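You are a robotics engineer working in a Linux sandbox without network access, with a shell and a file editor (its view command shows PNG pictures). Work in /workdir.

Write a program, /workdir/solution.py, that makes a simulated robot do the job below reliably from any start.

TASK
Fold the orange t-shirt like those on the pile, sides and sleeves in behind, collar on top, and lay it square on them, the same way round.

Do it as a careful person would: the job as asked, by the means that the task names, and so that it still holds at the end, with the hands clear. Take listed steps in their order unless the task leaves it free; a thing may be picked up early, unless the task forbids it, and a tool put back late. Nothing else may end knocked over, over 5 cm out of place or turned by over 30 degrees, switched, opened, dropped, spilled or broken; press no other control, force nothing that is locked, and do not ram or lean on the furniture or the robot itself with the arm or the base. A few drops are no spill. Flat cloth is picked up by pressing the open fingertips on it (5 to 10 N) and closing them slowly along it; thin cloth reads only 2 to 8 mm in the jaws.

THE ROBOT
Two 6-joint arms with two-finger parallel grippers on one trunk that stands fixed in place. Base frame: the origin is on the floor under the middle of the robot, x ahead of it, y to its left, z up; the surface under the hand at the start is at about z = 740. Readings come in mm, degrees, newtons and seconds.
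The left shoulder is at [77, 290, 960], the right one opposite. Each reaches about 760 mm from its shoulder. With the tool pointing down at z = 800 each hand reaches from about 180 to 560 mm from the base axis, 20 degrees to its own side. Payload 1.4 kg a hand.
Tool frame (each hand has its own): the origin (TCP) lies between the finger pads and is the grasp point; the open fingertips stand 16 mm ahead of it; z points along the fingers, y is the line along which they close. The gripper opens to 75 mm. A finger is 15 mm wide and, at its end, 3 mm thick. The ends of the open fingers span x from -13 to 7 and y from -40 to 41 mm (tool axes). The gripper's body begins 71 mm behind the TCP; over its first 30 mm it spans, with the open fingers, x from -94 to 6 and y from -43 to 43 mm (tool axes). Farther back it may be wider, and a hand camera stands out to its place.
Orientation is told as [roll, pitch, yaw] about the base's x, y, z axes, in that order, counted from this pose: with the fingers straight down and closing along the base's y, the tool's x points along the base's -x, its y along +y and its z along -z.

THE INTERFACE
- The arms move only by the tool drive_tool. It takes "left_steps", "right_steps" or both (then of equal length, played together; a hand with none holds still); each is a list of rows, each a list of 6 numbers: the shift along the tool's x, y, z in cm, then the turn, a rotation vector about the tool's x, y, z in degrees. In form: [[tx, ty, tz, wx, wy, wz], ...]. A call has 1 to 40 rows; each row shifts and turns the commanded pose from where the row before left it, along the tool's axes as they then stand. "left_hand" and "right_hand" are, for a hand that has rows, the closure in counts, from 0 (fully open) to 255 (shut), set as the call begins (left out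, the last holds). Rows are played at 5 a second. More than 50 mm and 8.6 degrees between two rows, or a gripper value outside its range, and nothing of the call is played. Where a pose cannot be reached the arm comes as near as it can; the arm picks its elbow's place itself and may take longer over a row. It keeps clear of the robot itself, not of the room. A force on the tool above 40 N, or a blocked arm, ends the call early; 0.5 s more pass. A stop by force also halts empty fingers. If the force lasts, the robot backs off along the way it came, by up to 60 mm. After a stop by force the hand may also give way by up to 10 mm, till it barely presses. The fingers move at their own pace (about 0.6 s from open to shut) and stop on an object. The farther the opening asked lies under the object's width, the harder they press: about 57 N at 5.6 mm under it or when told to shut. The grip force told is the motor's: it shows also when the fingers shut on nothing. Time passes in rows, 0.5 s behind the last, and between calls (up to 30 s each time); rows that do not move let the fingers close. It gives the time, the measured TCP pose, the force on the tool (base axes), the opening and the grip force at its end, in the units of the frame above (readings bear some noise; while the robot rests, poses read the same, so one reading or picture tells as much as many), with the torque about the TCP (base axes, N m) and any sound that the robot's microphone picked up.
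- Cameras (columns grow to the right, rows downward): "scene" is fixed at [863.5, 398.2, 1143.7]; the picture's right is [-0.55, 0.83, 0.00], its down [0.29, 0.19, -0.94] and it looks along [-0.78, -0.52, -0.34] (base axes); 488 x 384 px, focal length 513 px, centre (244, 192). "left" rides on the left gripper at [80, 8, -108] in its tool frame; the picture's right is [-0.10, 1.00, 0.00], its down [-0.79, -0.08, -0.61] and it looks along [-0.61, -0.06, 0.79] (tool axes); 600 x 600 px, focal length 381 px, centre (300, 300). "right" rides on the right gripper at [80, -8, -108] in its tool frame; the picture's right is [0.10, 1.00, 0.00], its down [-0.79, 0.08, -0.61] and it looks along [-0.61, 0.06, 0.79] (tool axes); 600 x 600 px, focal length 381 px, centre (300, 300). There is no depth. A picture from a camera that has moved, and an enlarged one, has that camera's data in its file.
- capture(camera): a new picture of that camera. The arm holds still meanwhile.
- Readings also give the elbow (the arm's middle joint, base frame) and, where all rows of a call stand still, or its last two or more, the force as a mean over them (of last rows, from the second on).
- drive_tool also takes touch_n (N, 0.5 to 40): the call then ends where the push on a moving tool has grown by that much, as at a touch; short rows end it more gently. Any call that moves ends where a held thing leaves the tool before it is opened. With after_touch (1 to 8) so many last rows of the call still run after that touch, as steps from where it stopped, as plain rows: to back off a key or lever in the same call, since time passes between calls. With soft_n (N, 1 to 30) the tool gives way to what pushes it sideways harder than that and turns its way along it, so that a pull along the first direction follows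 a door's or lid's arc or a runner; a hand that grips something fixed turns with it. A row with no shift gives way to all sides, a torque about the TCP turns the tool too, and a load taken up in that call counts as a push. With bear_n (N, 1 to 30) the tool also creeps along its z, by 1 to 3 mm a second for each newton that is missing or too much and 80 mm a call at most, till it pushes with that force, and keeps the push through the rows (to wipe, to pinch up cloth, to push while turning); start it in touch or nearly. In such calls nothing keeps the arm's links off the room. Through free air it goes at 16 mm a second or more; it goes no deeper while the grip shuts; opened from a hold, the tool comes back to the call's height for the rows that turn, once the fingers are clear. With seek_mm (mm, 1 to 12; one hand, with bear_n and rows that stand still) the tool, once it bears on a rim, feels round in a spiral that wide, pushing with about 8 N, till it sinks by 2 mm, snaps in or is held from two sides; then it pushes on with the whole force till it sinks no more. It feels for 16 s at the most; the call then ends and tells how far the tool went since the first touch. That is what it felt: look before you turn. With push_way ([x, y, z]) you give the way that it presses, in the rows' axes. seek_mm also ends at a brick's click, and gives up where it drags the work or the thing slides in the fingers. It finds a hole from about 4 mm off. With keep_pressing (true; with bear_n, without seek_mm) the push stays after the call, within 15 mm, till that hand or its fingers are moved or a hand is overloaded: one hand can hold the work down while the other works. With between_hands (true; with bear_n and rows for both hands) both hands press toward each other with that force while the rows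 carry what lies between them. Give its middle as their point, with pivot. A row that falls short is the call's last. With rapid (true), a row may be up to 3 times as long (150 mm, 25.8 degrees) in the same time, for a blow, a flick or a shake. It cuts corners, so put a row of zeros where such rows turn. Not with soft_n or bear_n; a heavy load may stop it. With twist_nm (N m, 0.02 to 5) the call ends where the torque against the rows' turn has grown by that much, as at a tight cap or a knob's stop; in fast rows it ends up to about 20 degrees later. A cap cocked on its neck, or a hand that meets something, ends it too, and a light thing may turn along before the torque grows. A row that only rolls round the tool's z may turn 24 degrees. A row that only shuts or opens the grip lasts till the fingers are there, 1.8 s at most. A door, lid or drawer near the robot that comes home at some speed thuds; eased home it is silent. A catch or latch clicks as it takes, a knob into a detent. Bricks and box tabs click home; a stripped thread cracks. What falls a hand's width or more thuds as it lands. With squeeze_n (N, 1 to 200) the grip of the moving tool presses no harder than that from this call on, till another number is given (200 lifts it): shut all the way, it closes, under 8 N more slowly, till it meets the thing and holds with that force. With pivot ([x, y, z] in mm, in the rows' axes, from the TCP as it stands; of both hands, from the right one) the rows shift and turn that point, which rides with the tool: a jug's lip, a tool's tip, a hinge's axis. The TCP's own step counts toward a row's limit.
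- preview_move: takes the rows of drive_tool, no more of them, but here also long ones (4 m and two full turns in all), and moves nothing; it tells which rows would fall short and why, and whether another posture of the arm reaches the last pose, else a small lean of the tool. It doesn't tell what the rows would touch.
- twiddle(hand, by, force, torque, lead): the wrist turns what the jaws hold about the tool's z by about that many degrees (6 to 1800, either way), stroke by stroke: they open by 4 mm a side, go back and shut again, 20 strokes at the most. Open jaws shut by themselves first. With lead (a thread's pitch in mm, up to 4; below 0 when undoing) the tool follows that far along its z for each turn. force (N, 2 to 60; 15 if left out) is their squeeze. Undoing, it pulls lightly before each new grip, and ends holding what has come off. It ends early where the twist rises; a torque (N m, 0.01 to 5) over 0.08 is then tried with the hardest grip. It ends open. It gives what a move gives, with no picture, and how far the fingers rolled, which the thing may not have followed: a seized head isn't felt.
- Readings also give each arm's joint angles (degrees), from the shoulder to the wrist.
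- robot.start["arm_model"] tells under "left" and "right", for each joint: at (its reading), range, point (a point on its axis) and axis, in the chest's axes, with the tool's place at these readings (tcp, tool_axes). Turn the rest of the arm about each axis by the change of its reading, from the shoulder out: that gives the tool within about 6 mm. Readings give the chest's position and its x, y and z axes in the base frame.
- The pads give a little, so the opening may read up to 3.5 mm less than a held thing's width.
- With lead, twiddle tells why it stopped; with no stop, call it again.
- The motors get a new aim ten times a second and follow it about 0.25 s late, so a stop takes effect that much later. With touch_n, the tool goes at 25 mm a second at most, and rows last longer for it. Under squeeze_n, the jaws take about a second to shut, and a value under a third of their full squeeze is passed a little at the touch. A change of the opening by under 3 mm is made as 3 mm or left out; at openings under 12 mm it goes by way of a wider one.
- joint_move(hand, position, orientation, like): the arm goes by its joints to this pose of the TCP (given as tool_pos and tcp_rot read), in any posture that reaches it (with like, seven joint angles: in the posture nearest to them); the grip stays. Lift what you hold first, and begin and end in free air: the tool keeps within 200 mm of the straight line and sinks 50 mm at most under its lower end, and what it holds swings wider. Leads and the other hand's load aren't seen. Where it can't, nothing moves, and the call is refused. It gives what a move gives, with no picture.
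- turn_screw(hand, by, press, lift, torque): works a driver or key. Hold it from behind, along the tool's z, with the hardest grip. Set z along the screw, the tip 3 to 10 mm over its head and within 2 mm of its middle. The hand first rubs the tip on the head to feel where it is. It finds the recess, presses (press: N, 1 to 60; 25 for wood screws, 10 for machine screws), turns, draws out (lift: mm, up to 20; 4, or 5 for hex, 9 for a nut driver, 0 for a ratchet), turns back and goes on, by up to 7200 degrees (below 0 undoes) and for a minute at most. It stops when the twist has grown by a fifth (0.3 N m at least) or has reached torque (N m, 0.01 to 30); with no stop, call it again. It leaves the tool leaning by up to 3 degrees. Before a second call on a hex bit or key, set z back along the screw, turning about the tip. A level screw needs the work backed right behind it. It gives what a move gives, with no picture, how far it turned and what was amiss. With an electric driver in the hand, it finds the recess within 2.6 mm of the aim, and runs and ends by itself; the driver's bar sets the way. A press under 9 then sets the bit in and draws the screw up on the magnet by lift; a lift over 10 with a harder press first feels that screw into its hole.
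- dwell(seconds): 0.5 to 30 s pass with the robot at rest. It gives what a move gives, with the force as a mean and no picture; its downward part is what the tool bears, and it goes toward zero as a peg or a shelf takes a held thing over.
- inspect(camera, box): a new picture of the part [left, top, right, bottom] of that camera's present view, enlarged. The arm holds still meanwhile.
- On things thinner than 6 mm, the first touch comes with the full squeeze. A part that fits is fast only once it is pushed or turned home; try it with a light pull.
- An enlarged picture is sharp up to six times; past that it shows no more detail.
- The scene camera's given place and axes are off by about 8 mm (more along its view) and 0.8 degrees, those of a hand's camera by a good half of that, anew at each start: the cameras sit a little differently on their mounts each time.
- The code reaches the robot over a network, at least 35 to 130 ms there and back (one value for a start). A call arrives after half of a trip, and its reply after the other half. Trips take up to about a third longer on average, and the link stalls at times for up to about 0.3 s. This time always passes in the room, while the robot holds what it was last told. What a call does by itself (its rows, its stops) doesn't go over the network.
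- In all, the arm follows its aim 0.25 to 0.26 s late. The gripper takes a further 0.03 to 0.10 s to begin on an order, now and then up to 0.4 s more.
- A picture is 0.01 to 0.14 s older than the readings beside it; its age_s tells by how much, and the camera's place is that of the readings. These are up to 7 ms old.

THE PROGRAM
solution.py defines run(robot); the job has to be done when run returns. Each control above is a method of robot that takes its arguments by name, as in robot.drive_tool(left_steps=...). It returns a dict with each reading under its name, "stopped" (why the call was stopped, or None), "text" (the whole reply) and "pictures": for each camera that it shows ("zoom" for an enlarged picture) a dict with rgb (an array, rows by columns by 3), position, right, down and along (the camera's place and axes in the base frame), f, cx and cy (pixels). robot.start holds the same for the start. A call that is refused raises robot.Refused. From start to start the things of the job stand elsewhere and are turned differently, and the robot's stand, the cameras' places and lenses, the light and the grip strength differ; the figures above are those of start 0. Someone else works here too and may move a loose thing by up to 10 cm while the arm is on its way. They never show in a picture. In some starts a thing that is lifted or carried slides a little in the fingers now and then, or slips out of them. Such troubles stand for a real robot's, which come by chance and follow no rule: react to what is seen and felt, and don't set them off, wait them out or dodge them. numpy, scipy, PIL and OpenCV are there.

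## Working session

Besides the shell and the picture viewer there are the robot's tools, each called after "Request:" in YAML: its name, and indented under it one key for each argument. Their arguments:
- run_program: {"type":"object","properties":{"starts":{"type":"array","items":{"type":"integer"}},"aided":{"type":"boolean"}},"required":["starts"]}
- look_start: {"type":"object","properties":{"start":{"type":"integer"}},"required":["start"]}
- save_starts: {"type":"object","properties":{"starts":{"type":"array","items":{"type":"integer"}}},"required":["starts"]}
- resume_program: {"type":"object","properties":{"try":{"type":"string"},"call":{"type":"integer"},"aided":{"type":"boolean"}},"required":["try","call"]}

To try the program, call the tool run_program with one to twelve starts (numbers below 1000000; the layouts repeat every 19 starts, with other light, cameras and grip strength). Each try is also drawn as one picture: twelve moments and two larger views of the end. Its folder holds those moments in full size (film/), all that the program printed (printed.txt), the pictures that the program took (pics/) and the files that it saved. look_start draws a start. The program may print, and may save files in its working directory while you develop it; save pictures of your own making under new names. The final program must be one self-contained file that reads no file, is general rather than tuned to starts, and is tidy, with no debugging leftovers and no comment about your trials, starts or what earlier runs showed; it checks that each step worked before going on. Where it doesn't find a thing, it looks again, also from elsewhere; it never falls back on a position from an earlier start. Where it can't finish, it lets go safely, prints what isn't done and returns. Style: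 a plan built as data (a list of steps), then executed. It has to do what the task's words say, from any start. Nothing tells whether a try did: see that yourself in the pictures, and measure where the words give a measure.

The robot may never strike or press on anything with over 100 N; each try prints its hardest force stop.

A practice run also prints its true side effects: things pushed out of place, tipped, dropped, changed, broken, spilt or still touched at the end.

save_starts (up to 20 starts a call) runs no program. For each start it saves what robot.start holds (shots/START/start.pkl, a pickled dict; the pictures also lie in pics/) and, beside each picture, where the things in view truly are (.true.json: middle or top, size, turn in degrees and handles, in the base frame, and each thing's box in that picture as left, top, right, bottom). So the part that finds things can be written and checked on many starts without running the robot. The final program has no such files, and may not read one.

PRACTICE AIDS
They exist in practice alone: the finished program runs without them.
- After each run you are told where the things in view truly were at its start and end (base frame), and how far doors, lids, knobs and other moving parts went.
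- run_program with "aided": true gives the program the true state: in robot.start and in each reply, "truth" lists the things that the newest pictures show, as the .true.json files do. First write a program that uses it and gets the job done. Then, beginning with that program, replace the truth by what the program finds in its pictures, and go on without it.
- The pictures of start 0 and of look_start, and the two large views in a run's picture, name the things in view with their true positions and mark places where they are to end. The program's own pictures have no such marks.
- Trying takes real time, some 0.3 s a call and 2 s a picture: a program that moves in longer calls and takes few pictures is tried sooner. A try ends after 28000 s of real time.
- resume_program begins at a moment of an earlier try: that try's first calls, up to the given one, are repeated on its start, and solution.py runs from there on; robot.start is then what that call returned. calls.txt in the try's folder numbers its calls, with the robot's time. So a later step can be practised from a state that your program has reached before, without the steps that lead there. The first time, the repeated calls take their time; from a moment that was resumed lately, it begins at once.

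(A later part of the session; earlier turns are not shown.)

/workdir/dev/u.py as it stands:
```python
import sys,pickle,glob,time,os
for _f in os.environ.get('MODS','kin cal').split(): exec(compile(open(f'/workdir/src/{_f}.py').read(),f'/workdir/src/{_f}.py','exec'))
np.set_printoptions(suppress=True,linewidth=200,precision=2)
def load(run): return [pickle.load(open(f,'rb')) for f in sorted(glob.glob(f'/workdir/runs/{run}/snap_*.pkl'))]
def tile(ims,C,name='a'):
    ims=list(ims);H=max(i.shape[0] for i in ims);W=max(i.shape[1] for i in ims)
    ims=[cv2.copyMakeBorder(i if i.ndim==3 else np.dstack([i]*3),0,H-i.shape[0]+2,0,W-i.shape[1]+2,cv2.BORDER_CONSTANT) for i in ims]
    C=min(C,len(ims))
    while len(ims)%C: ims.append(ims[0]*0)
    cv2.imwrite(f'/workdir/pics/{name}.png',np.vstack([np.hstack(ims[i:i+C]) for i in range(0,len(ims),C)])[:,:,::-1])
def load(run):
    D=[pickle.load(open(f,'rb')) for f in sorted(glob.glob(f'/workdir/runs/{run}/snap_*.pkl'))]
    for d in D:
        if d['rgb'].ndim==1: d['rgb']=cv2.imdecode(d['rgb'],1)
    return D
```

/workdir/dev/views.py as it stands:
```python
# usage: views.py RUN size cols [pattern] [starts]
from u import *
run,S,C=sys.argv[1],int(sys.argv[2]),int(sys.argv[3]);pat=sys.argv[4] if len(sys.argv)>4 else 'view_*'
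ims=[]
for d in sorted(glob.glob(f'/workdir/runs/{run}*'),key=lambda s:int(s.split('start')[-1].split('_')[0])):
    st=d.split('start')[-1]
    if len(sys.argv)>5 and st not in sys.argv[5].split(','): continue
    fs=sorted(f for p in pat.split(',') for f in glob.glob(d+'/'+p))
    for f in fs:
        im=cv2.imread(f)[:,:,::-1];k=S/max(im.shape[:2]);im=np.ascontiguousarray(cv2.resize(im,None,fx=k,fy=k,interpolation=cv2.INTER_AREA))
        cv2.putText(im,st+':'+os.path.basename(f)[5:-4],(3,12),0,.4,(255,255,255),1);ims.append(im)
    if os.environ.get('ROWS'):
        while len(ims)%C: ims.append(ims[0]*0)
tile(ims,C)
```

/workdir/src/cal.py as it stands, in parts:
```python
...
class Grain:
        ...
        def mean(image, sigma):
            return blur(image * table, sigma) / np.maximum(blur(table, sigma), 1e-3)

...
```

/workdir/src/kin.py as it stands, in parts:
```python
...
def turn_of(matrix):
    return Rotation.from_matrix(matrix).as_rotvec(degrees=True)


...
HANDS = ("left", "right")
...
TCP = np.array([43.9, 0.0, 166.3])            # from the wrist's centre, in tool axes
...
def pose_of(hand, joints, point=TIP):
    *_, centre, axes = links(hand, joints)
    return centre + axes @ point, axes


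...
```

Request:
run_program:
  starts: [0,19,38,57,76,95,114,133,152,171,190,209]
  aided: true

```text
start 0: the program ran to its end; ended at 88 s after 44 calls; force stops 0; side effects: none; picture: runs/007_start0/film.png
truly, at the start (base frame, mm): orange t-shirt middle [498.0, 46.0, 766.0], its own corners (two of the hem, then the upper outer ends) [[516.0, 40.0, 741.0], [480.0, 96.0, 741.0], [457.0, 132.0, 745.0], [565.0, -26.0, 741.0]], the middle of its top edge [494.0, 161.0, 741.0], 24% lying open; folded orange t-shirt middle [463.0, -353.0, 771.0], turned -89.0 degrees; folded orange t-shirt middle [461.0, -350.0, 750.0], turned -91.0 degrees
truly, at the end (base frame, mm): orange t-shirt middle [461.0, 88.0, 746.0], its own corners (two of the hem, then the upper outer ends) [[239.0, -31.0, 742.0], [244.0, 246.0, 751.0], [539.0, 274.0, 741.0], [527.0, -39.0, 741.0]], the middle of its top edge [658.0, 77.0, 742.0], 87% lying open

start 19: the program ran to its end; ended at 88 s after 44 calls; force stops 0; side effects: none; picture: runs/007_start19/film.png
truly, at the start (base frame, mm): orange t-shirt middle [498.0, 46.0, 766.0], its own corners (two of the hem, then the upper outer ends) [[516.0, 40.0, 741.0], [480.0, 96.0, 741.0], [457.0, 132.0, 745.0], [565.0, -26.0, 741.0]], the middle of its top edge [494.0, 161.0, 741.0], 24% lying open; folded orange t-shirt middle [463.0, -353.0, 771.0], turned -89.0 degrees; folded orange t-shirt middle [461.0, -350.0, 750.0], turned -91.0 degrees
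truly, at the end (base frame, mm): orange t-shirt middle [461.0, 95.0, 745.0], its own corners (two of the hem, then the upper outer ends) [[247.0, -35.0, 742.0], [241.0, 246.0, 750.0], [560.0, 242.0, 741.0], [534.0, -56.0, 741.0]], the middle of its top edge [659.0, 85.0, 742.0], 89% lying open

start 38: the program ran to its end; ended at 91 s after 44 calls; force stops 0; side effects: none; picture: runs/007_start38/film.png
truly, at the start (base frame, mm): orange t-shirt middle [498.0, 46.0, 766.0], its own corners (two of the hem, then the upper outer ends) [[516.0, 40.0, 741.0], [480.0, 97.0, 741.0], [457.0, 132.0, 745.0], [565.0, -26.0, 741.0]], the middle of its top edge [494.0, 161.0, 741.0], 24% lying open; folded orange t-shirt middle [463.0, -353.0, 771.0], turned -89.0 degrees; folded orange t-shirt middle [461.0, -350.0, 750.0], turned -91.0 degrees
truly, at the end (base frame, mm): orange t-shirt middle [523.0, -18.0, 755.0], its own corners (two of the hem, then the upper outer ends) [[252.0, -26.0, 743.0], [514.0, 61.0, 742.0], [674.0, 66.0, 741.0], [567.0, -79.0, 741.0]], the middle of its top edge [596.0, -13.0, 749.0], 42% lying open

start 57: the program ran to its end; ended at 91 s after 44 calls; force stops 0; side effects: none; picture: runs/007_start57/film.png
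truly, at the start (base frame, mm): orange t-shirt middle [498.0, 46.0, 766.0], its own corners (two of the hem, then the upper outer ends) [[516.0, 40.0, 741.0], [480.0, 96.0, 741.0], [457.0, 132.0, 745.0], [565.0, -26.0, 741.0]], the middle of its top edge [494.0, 161.0, 741.0], 24% lying open; folded orange t-shirt middle [463.0, -353.0, 771.0], turned -89.0 degrees; folded orange t-shirt middle [461.0, -350.0, 750.0], turned -91.0 degrees
truly, at the end (base frame, mm): orange t-shirt middle [464.0, 79.0, 746.0], its own corners (two of the hem, then the upper outer ends) [[241.0, -27.0, 742.0], [242.0, 215.0, 742.0], [549.0, 246.0, 741.0], [533.0, -81.0, 741.0]], the middle of its top edge [659.0, 69.0, 742.0], 88% lying open

start 76: the program ran to its end; ended at 92 s after 44 calls; force stops 0; side effects: none; picture: runs/007_start76/film.png
truly, at the start (base frame, mm): orange t-shirt middle [498.0, 46.0, 766.0], its own corners (two of the hem, then the upper outer ends) [[516.0, 40.0, 741.0], [480.0, 97.0, 741.0], [457.0, 132.0, 745.0], [565.0, -26.0, 741.0]], the middle of its top edge [494.0, 161.0, 741.0], 24% lying open; folded orange t-shirt middle [463.0, -353.0, 771.0], turned -89.0 degrees; folded orange t-shirt middle [461.0, -350.0, 750.0], turned -91.0 degrees
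truly, at the end (base frame, mm): orange t-shirt middle [385.0, 100.0, 753.0], its own corners (two of the hem, then the upper outer ends) [[575.0, 2.0, 742.0], [502.0, 249.0, 743.0], [377.0, 218.0, 765.0], [358.0, -41.0, 752.0]], the middle of its top edge [350.0, 88.0, 745.0], 61% lying open

start 95: the program ran to its end; ended at 89 s after 44 calls; force stops 0; side effects: none; picture: runs/007_start95/film.png
truly, at the start (base frame, mm): orange t-shirt middle [498.0, 46.0, 766.0], its own corners (two of the hem, then the upper outer ends) [[516.0, 40.0, 741.0], [480.0, 96.0, 741.0], [457.0, 132.0, 745.0], [565.0, -26.0, 741.0]], the middle of its top edge [494.0, 161.0, 741.0], 24% lying open; folded orange t-shirt middle [463.0, -353.0, 771.0], turned -89.0 degrees; folded orange t-shirt middle [461.0, -350.0, 750.0], turned -91.0 degrees
truly, at the end (base frame, mm): orange t-shirt middle [522.0, -15.0, 757.0], its own corners (two of the hem, then the upper outer ends) [[248.0, -44.0, 745.0], [534.0, -37.0, 746.0], [713.0, 59.0, 751.0], [547.0, 14.0, 762.0]], the middle of its top edge [617.0, -44.0, 742.0], 38% lying open

start 114: the program ran to its end; ended at 88 s after 44 calls; force stops 0; side effects: none; picture: runs/007_start114/film.png
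truly, at the start (base frame, mm): orange t-shirt middle [498.0, 46.0, 766.0], its own corners (two of the hem, then the upper outer ends) [[516.0, 40.0, 741.0], [480.0, 97.0, 741.0], [457.0, 132.0, 745.0], [565.0, -26.0, 741.0]], the middle of its top edge [494.0, 161.0, 741.0], 24% lying open; folded orange t-shirt middle [463.0, -353.0, 771.0], turned -89.0 degrees; folded orange t-shirt middle [461.0, -350.0, 750.0], turned -91.0 degrees
truly, at the end (base frame, mm): orange t-shirt middle [454.0, 91.0, 750.0], its own corners (two of the hem, then the upper outer ends) [[240.0, -37.0, 748.0], [241.0, 245.0, 744.0], [522.0, 234.0, 741.0], [528.0, -48.0, 741.0]], the middle of its top edge [579.0, 90.0, 742.0], 75% lying open

start 133: the program ran to its end; ended at 83 s after 44 calls; force stops 0; side effects: none; picture: runs/007_start133/film.png
truly, at the start (base frame, mm): orange t-shirt middle [498.0, 46.0, 766.0], its own corners (two of the hem, then the upper outer ends) [[516.0, 40.0, 741.0], [480.0, 97.0, 741.0], [457.0, 132.0, 745.0], [565.0, -26.0, 741.0]], the middle of its top edge [494.0, 161.0, 741.0], 24% lying open; folded orange t-shirt middle [463.0, -353.0, 771.0], turned -89.0 degrees; folded orange t-shirt middle [461.0, -350.0, 750.0], turned -91.0 degrees
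truly, at the end (base frame, mm): orange t-shirt middle [466.0, 90.0, 747.0], its own corners (two of the hem, then the upper outer ends) [[253.0, -32.0, 748.0], [250.0, 211.0, 742.0], [559.0, 246.0, 741.0], [591.0, -16.0, 756.0]], the middle of its top edge [657.0, 86.0, 742.0], 82% lying open

start 152: the program ran to its end; ended at 89 s after 44 calls; force stops 0; side effects: none; picture: runs/007_start152/film.png
truly, at the start (base frame, mm): orange t-shirt middle [498.0, 46.0, 766.0], its own corners (two of the hem, then the upper outer ends) [[516.0, 40.0, 741.0], [480.0, 96.0, 741.0], [457.0, 132.0, 745.0], [565.0, -26.0, 741.0]], the middle of its top edge [494.0, 161.0, 741.0], 24% lying open; folded orange t-shirt middle [463.0, -353.0, 771.0], turned -89.0 degrees; folded orange t-shirt middle [461.0, -350.0, 750.0], turned -91.0 degrees
truly, at the end (base frame, mm): orange t-shirt middle [464.0, 83.0, 747.0], its own corners (two of the hem, then the upper outer ends) [[245.0, -41.0, 742.0], [244.0, 210.0, 742.0], [539.0, 229.0, 741.0], [590.0, -34.0, 757.0]], the middle of its top edge [652.0, 86.0, 742.0], 83% lying open

start 171: the program ran to its end; ended at 93 s after 44 calls; force stops 0; side effects: none; picture: runs/007_start171/film.png
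truly, at the start (base frame, mm): orange t-shirt middle [498.0, 46.0, 766.0], its own corners (two of the hem, then the upper outer ends) [[516.0, 40.0, 741.0], [480.0, 97.0, 741.0], [457.0, 132.0, 745.0], [565.0, -26.0, 741.0]], the middle of its top edge [494.0, 161.0, 741.0], 24% lying open; folded orange t-shirt middle [463.0, -353.0, 771.0], turned -89.0 degrees; folded orange t-shirt middle [461.0, -350.0, 750.0], turned -91.0 degrees
truly, at the end (base frame, mm): orange t-shirt middle [459.0, 88.0, 746.0], its own corners (two of the hem, then the upper outer ends) [[241.0, -39.0, 742.0], [242.0, 235.0, 751.0], [535.0, 283.0, 741.0], [507.0, -52.0, 741.0]], the middle of its top edge [655.0, 76.0, 743.0], 86% lying open

start 190: the program ran to its end; ended at 83 s after 44 calls; force stops 0; side effects: none; picture: runs/007_start190/film.png
truly, at the start (base frame, mm): orange t-shirt middle [498.0, 46.0, 766.0], its own corners (two of the hem, then the upper outer ends) [[516.0, 40.0, 741.0], [480.0, 96.0, 741.0], [457.0, 132.0, 745.0], [565.0, -26.0, 741.0]], the middle of its top edge [494.0, 161.0, 741.0], 24% lying open; folded orange t-shirt middle [463.0, -353.0, 771.0], turned -89.0 degrees; folded orange t-shirt middle [461.0, -350.0, 750.0], turned -91.0 degrees
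truly, at the end (base frame, mm): orange t-shirt middle [460.0, 105.0, 746.0], its own corners (two of the hem, then the upper outer ends) [[251.0, -36.0, 743.0], [252.0, 238.0, 741.0], [533.0, 273.0, 741.0], [539.0, -92.0, 741.0]], the middle of its top edge [656.0, 96.0, 742.0], 88% lying open

start 209: the program ran to its end; ended at 88 s after 44 calls; force stops 0; side effects: none; picture: runs/007_start209/film.png
truly, at the start (base frame, mm): orange t-shirt middle [498.0, 46.0, 766.0], its own corners (two of the hem, then the upper outer ends) [[516.0, 40.0, 741.0], [480.0, 96.0, 741.0], [457.0, 132.0, 745.0], [565.0, -26.0, 741.0]], the middle of its top edge [494.0, 161.0, 741.0], 24% lying open; folded orange t-shirt middle [463.0, -353.0, 771.0], turned -89.0 degrees; folded orange t-shirt middle [461.0, -350.0, 750.0], turned -91.0 degrees
truly, at the end (base frame, mm): orange t-shirt middle [454.0, 106.0, 746.0], its own corners (two of the hem, then the upper outer ends) [[256.0, -43.0, 744.0], [235.0, 239.0, 749.0], [514.0, 237.0, 741.0], [539.0, -55.0, 741.0]], the middle of its top edge [652.0, 118.0, 742.0], 84% lying open
```

```bash
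cd /workdir; for s in 0 19 38 57 76 95 114 133 152 171 190 209; do echo $s $(grep PINCH runs/007_start$s/log.txt | sed 's/array//g; s/PINCH//; s/[(){}]//g'); done; cd dev; python3 views.py 007 400 4 'view*flat*'
```

```text
0 36 8 'left': 5.0, [-33.4, 15. ], 'right': 3.1, [27.3, 30. ] 36 8 'left': 3.9, [-12.2, 30. ], 'right': 3.6, [43.1, 0. ] 36 8 'left': 3.6, [-16.8, 0. ], 'right': 2.9, [35.1, 0. ]
19 36 8 'left': 5.1, [-33.4, 15. ], 'right': 3.3, [27.3, 30. ] 36 8 'left': 2.7, [-17., 30.], 'right': 3.6, [35.8, 0. ] 36 8 'left': 2.4, [-15.1, 0. ], 'right': 2.7, [39.8, 0. ]
38 36 8 'left': 5.0, [-33.4, 15. ], 'right': 3.3, [27.3, 30. ] 36 8 'left': 3.3, [-22.5, 25. ], 'right': 3.3, [34.2, 0. ] 36 8 'left': 0.0, [-19., 0.], 'right': 3.0, [38.9, 0. ]
57 36 8 'left': 4.8, [-33.4, 15. ], 'right': 3.4, [27.3, 30. ] 24 8 'left': 1.7, [-12.3, 35. ], 'right': 3.1, [42.4, 0. ] 24 8 'left': 1.2, [-20.3, 0. ], 'right': 2.4, [20.7, 0. ]
76 36 8 'left': 3.9, [-33.4, 15. ], 'right': 3.2, [27.3, 30. ] 24 8 'left': 2.7, [-18.1, 35. ], 'right': 1.9, [37.9, 0. ] 24 8 'left': 2.0, [-25.2, 0. ], 'right': 1.9, [16.7, 0. ]
95 36 8 'left': 3.9, [-33.4, 15. ], 'right': 2.7, [27.3, 30. ] 24 8 'left': 2.0, [-23.7, 30. ], 'right': 1.6, [32., 0.] 24 8 'left': 0.0, [-22.5, 0. ], 'right': 2.0, [42., 0.]
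114 36 8 'left': 3.6, [-33.4, 15. ], 'right': 3.3, [27.3, 30. ] 36 5 'left': 2.9, [-12.7, 35. ], 'right': 3.8, [40.6, 0. ] 36 5 'left': 2.1, [-19.8, 0. ], 'right': 3.1, [30.5, 0. ]
133 36 8 'left': 4.8, [-33.4, 15. ], 'right': 3.3, [27.3, 30. ] 36 5 'left': 3.7, [-17.3, 30. ], 'right': 2.4, [37.9, 0. ] 36 5 'left': 2.0, [-22.6, 0. ], 'right': 3.1, [32.9, 0. ]
152 36 8 'left': 5.2, [-33.4, 15. ], 'right': 3.3, [27.3, 30. ] 36 5 'left': 3.3, [-22.8, 30. ], 'right': 3.3, [33.2, 0. ] 36 5 'left': 1.9, [-22.5, 0. ], 'right': 2.6, [40.1, 0. ]
171 36 8 'left': 6.7, [-33.4, 15. ], 'right': 3.0, [27.3, 30. ] 50 8 'left': 3.7, [-11.5, 30. ], 'right': 3.7, [42.1, 0. ] 50 8 'left': 3.5, [-18., 0.], 'right': 4.4, [34.1, 0. ]
190 36 8 'left': 4.2, [-33.4, 15. ], 'right': 3.1, [27.3, 30. ] 50 8 'left': 4.9, [-9.9, 0. ], 'right': 2.4, [14.5, 0. ] 50 8 'left': 3.8, [-0.5, 5. ], 'right': 3.5, [50.1, 20. ]
209 36 8 'left': 4.4, [-33.4, 15. ], 'right': 3.4, [27.3, 30. ] 50 8 'left': 4.4, [-22.8, 25. ], 'right': 4.1, [33.5, 0. ] 50 8 'left': 3.7, [-18., 0.], 'right': 4.1, [41.1, 0. ]
```

View /workdir/pics/a.png

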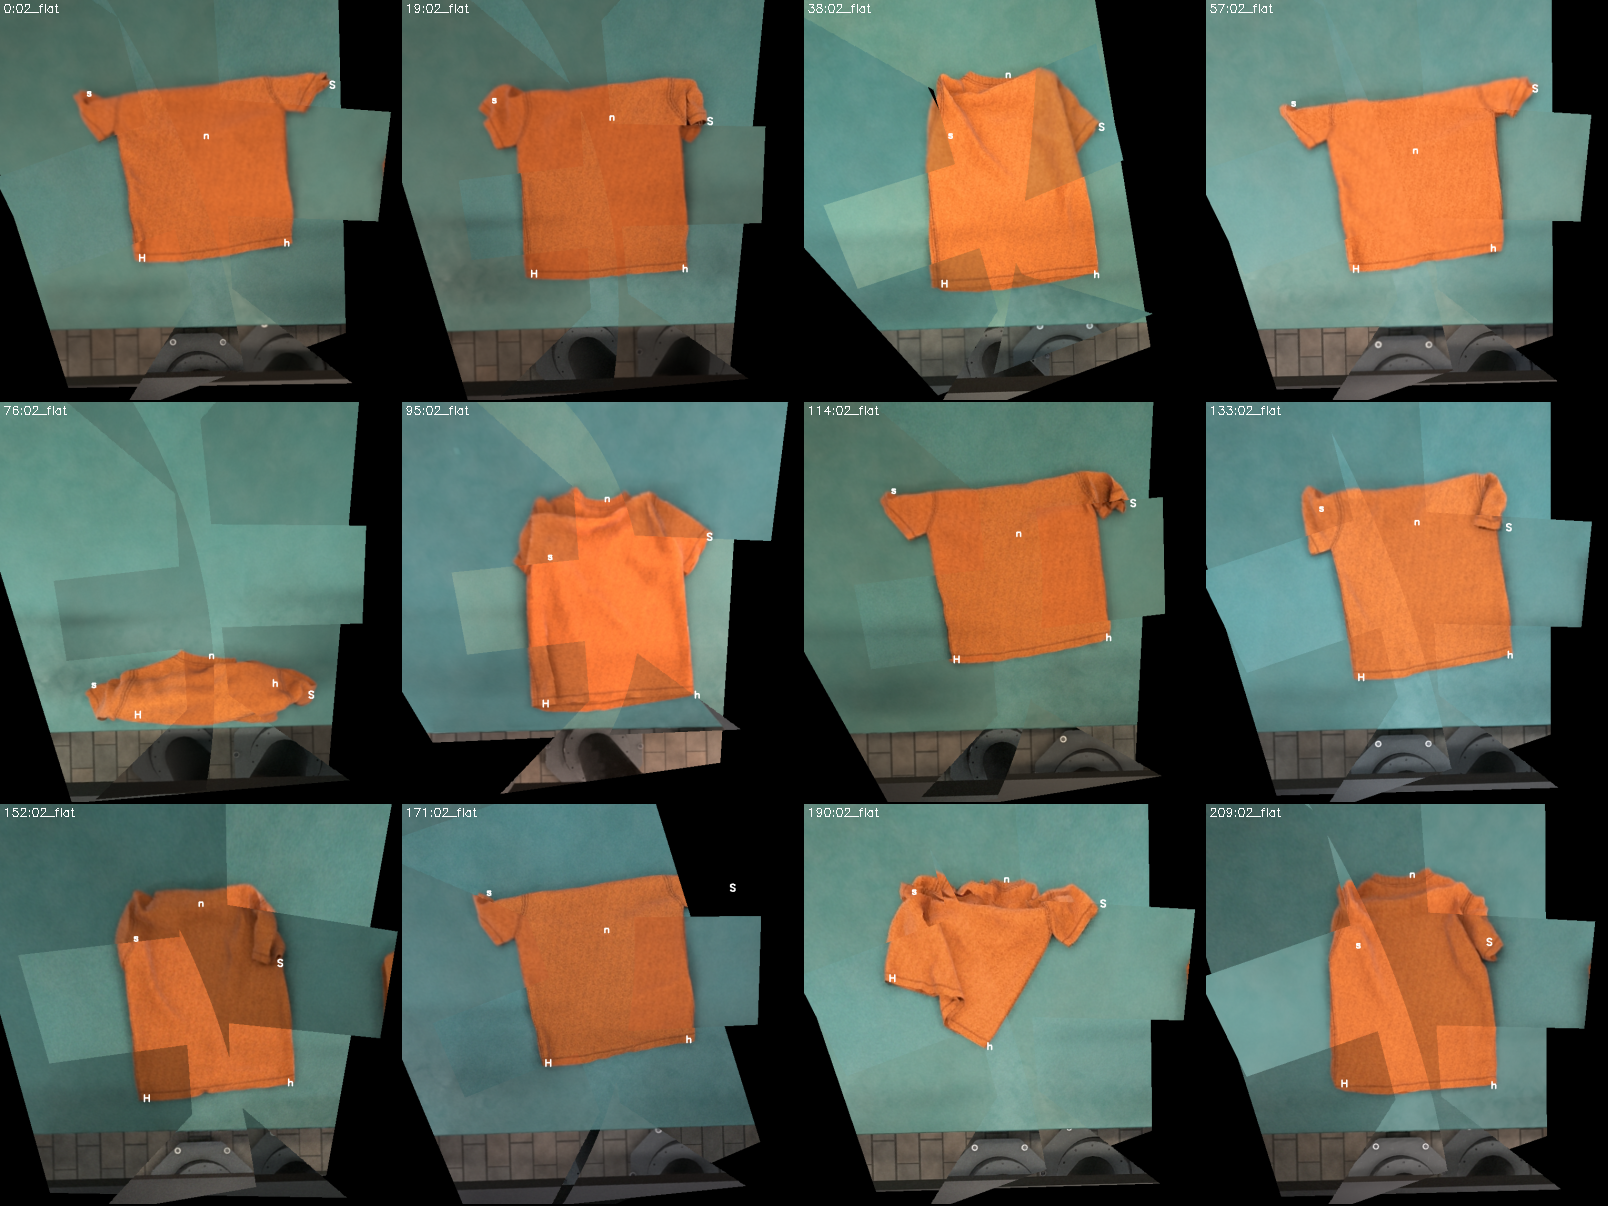

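```bash
cd /workdir; for s in 0 19 38 57 76 95 114 133 152 171 190 209; do echo $s $(grep real runs/007_start$s/log.txt | tail -1 | cut -c1-25) $(stat -c %y runs/007_start$s/printed.txt | cut -c12-19); done; grep -v "name\|##" runs/007_start76/log.txt | sed -n 12,22p | cut -c1-250;  cd dev; python3 views.py 007 320 5 'view*hem*,view*laid*' 0,19,38,57,76,114,133,171,190,209
```

```text
0 42 real 602 sim 88.1 | l 09:21:12
19 42 real 627 sim 87.4 | l 09:20:48
38 42 real 609 sim 90.8 | l 09:21:11
57 42 real 595 sim 90.4 | l 09:21:15
76 42 real 643 sim 91.3 | l 09:21:13
95 42 real 681 sim 88.7 | l 09:20:47
114 42 real 628 sim 87.9 | l 09:20:46
133 42 real 601 sim 83.0 | l 09:21:10
152 42 real 563 sim 88.3 | l 09:21:18
171 42 real 669 sim 92.3 | l 09:20:48
190 42 real 629 sim 83.0 | l 09:20:49
209 42 real 618 sim 87.6 | l 09:20:47
16 real 248 sim 38.8  | l16 [ 354  187 1106  102  -37] off [ 1  0 -7] F [-0.7 -0.3 -1.5] w 75.0 | r16 [ 342  -74 1269  -93  -49] off [ 3  2 -4] F [-1.6  1.3 -2.8] w 75.0
gap 151.8336098540683
19 real 255 sim 43.4  | l17 [639 111 812 -18  35] off [-4  2  3] F [-3.7  1.2 -0.1] w 24.0 | r17 [349 -74 816  37   1] off [2 2 7] F [-0.8  0.2 -0.1] w 24.0
22 real 265 sim 45.2  | l4 [643 109 744 -18  36] off [ 33 -12  55] F [-3.8  1.2 10.9] w 24.0 | r4 [347 -75 742  37   0] off [ 8  7 18] F [ 1.5 -1.3  8.5] w 24.0
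23 real 332 sim 50.9  | l1 [645 109 744 -18  36] off [2 0 0] F [-3.   1.   8.6] w 2.7 | r1 [347 -76 742  37   0] off [ 7  6 18] F [-0.4 -0.7  8.8] w 2.0
24 real 348 sim 51.9  | l2 [635 113 746 -18  33] off [ -7   3 -24] F [-4.4  1.5  4.3] w 2.7 | r2 [342 -80 761  38  -1] off [-4 -3 -8] F [ 0.5 -0.9 -0.9] w 1.9
PINCH 24 8 {'left': (2.7, array([-18.1,  35. ])), 'right': (1.9, array([37.9,  0. ]))}
25 real 377 sim 54.1  | l15 [518 234 927  -8   7] off [ 270  -43 -268] F [ 1.4  1.  -0.2] w 2.6 | r15 [478 -58 991  30  20] off [ 219   12 -194] F [-1.3  0.2 -2. ] w 1.9
26 real 391 sim 56.0  | l20 [ 308  263 1113   -8   21] off [-360   -3  349] F [0.4 0.1 1.1] w 2.7 | r20 [ 304  -65 1113   45   27] off [-360   12  353] F [-0.2  0.4  1.8] w 1.9
27 real 410 sim 57.0  | l1 [ 307  263 1111   -8   21] off [ 0  0 -2] F [ 0.4 -0.1  1. ] w 29.8 | r1 [ 303  -66 1112   45   27] off [-1 -1 -1] F [1.1 0.5 1.2] w 29.9
28 real 418 sim 59.7  | l10 [666 269 835  -3  32] off [-4  0 -5] F [-5.3  0.7  0. ] w 29.8 | r10 [667 -74 850  21  43] off [-3 -4 10] F [-1.4 -0.8  0.4] w 29.9
```

View /workdir/pics/a.png

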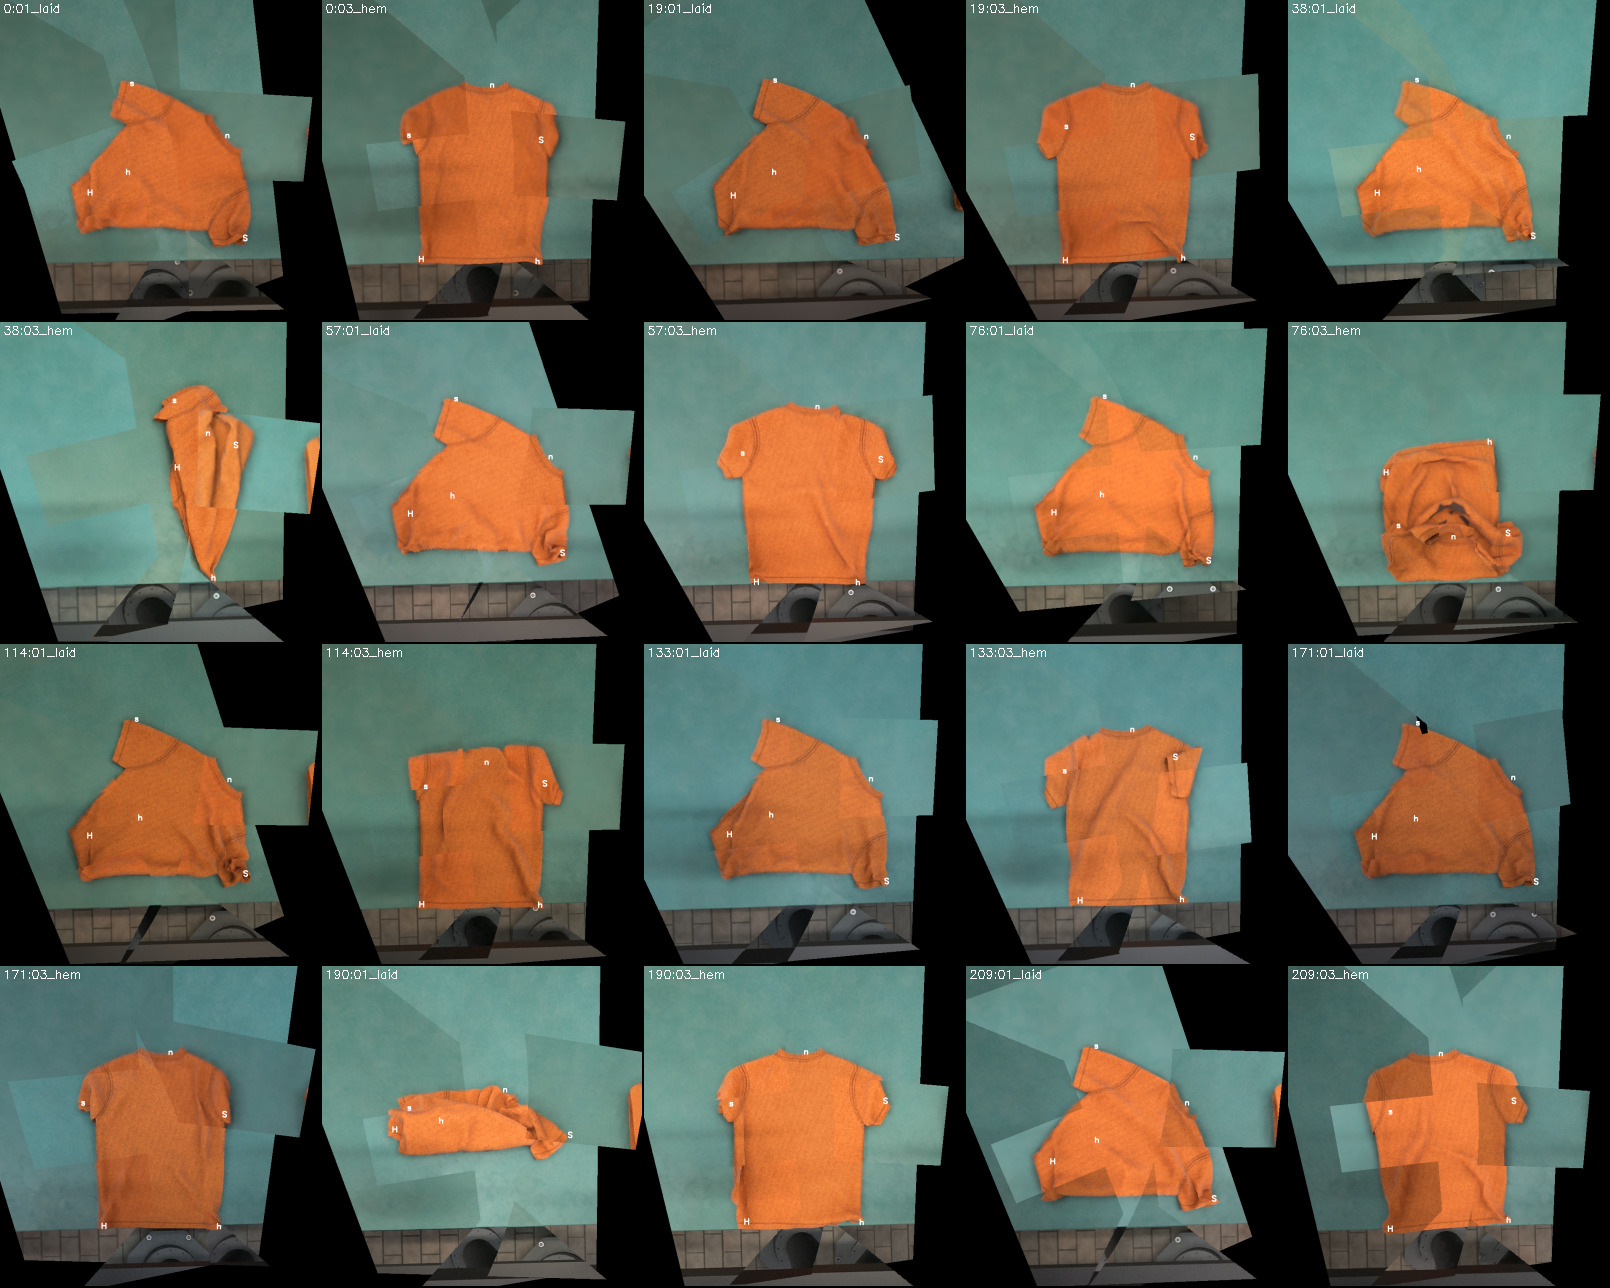

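```bash
cd /workdir; grep -v "name\|##" runs/007_start190/log.txt | sed -n 4,11p | cut -c1-250; sed -n 22,27p runs/007_start76/calls.txt; cd dev; python3 - <<'E'
from u import *
A=[np.loadtxt(f) for f in glob.glob('../runs/007*/dyn.txt')]
for a in A[:6]:
  for hi in (0,1):
    b=a[a[:,1]==hi];e=b[:,2:8]-b[:,8:14];tr=b[:,20:26];m=(np.abs(e).max(1)<1.6)&(np.abs(b[:,16])<3.5)
    print(hi,m.sum(),(e[m]*tr[m]).sum(0)/(tr[m]**2).sum(0))
a=np.vstack(A);e=a[:,2:8]-a[:,8:14];tr=a[:,20:26];m=(np.abs(e).max(1)<1.6)&(np.abs(a[:,16])<3.5)
k=(e[m]*tr[m]).sum(0)/(tr[m]**2).sum(0);print('fric',k,e[m].std(0),(e[m]-k*tr[m]).std(0),(e[m]-k*tr[m]).mean(0))
T=[]
for r in a:
    h=HANDS[int(r[1])];q=r[8:14];p,R=pose_of(h,q,TCP);P,RR=pose_of(h,q+np.eye(6)*.1,TCP)
    T.append((P-p)/math.radians(.1)/1000@r[14:17]+turn_of(RR@R.T)/.1@r[17:20])
T=-np.array(T);m=(np.abs(e).max(1)<9)&(np.abs(e[:,1]-T[:,1]*.7)<1.5)
for j in range(6):
    k=np.linalg.lstsq(np.c_[T[m,j],tr[m,j]],e[m,j],rcond=None)[0];print(j,'K',57.3/k[0],k[1],(e[m,j]-np.c_[T[m,j],tr[m,j]]@k).std())
E
```

```text
7 real 17 sim 16.4  | l18 [407  73 816 -34  16] off [3 0 7] F [ 0.1 -1.1  0.1] w 36.0 | r18 [582 -32 813  27  30] off [-2 -2  4] F [-3.5 -1.6 -0.5] w 36.0
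10 real 32 sim 18.2  | l4 [404  74 744 -33  15] off [ 16 -10  24] F [-0.5  0.2  8.7] w 36.0 | r4 [587 -28 750  27  31] off [32 16 53] F [-1.7 -0.8 10.8] w 36.0
11 real 49 sim 19.2  | l1 [405  73 744 -33  15] off [ 17 -11  25] F [-0.5  0.3  9. ] w 4.2 | r1 [586 -22 750  28  31] off [0 6 0] F [-2.7 -0.8 10.1] w 3.1
12 real 68 sim 20.2  | l2 [400  77 760 -33  14] off [-4  4 -9] F [ 2.1 -1.8 -1.2] w 4.2 | r2 [583 -24 751  28  30] off [ -1   5 -18] F [-1.2 -0.5  5. ] w 3.1
PINCH 36 8 {'left': (4.2, array([-33.4,  15. ])), 'right': (3.1, array([27.3, 30. ]))}
13 real 117 sim 22.4  | l29 [ 479  239 1065   -9   25] off [140 -31 299] F [-1.7  0.6 -1.8] w 3.8 | r29 [ 482  -33 1009   32   24] off [150  32 234] F [-1.8 -1.  -1.4] w 3.1
14 real 133 sim 23.4  | l1 [ 479  239 1066   -9   25] off [0 0 1] F [ 1.2 -0.6  0.6] w 39.9 | r1 [ 484  -32 1014   32   25] off [2 1 5] F [-0.5 -0.4 -0.2] w 40.2
15 real 141 sim 25.2  | l6 [337 268 867  -6   2] off [ 7 -2  8] F [ 0.9 -0.1  0.1] w 39.9 | r6 [332 -74 858  40   0] off [ 2 -4 -2] F [2.2 2.1 0.4] w 40.2
22 45.2 s drive_tool
23 50.9 s drive_tool
24 51.9 s drive_tool
25 54.1 s drive_tool
26 56.0 s drive_tool
27 57.0 s drive_tool
0 20 [0.12 0.71 0.36 0.35 0.24 0.18]
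1 19 [0.14 0.76 0.3  0.1  0.52 0.49]
0 17 [0.17 0.6  0.54 0.25 0.4  0.41]
1 15 [0.16 0.47 0.34 0.15 0.65 0.46]
0 20 [0.11 0.42 0.4  0.33 0.2  0.29]
1 21 [0.22 0.75 0.53 0.28 0.52 0.43]
0 22 [0.23 0.63 0.33 0.35 0.29 0.26]
1 21 [0.13 0.66 0.59 0.23 0.62 0.45]
0 8 [0.21 0.67 0.6  0.3  0.13 0.37]
1 19 [0.23 0.36 0.11 0.1  0.44 0.52]
0 8 [0.22 0.42 0.4  0.1  0.12 0.41]
1 14 [0.33 0.67 0.19 0.28 0.16 0.42]
fric [0.17 0.52 0.37 0.26 0.37 0.39] [0.33 0.73 0.69 0.57 0.54 0.49] [0.28 0.55 0.59 0.51 0.44 0.38] [-0.03 -0.   -0.02  0.07  0.1  -0.03]
0 K 370.0736173687428 0.16395347368526472 0.28713825464921505
1 K 100.37489907490387 0.4846967079725913 0.5595922964176754
2 K 134.70080871150313 0.3162802896350118 0.8825383114660554
3 K 74.69347707105028 0.40144196318319225 0.8103490533375431
4 K 39.1332428537467 0.3296349526951016 0.4369351434687591
5 K 33.500512559771785 0.305671987791272 0.37846636605616013
```

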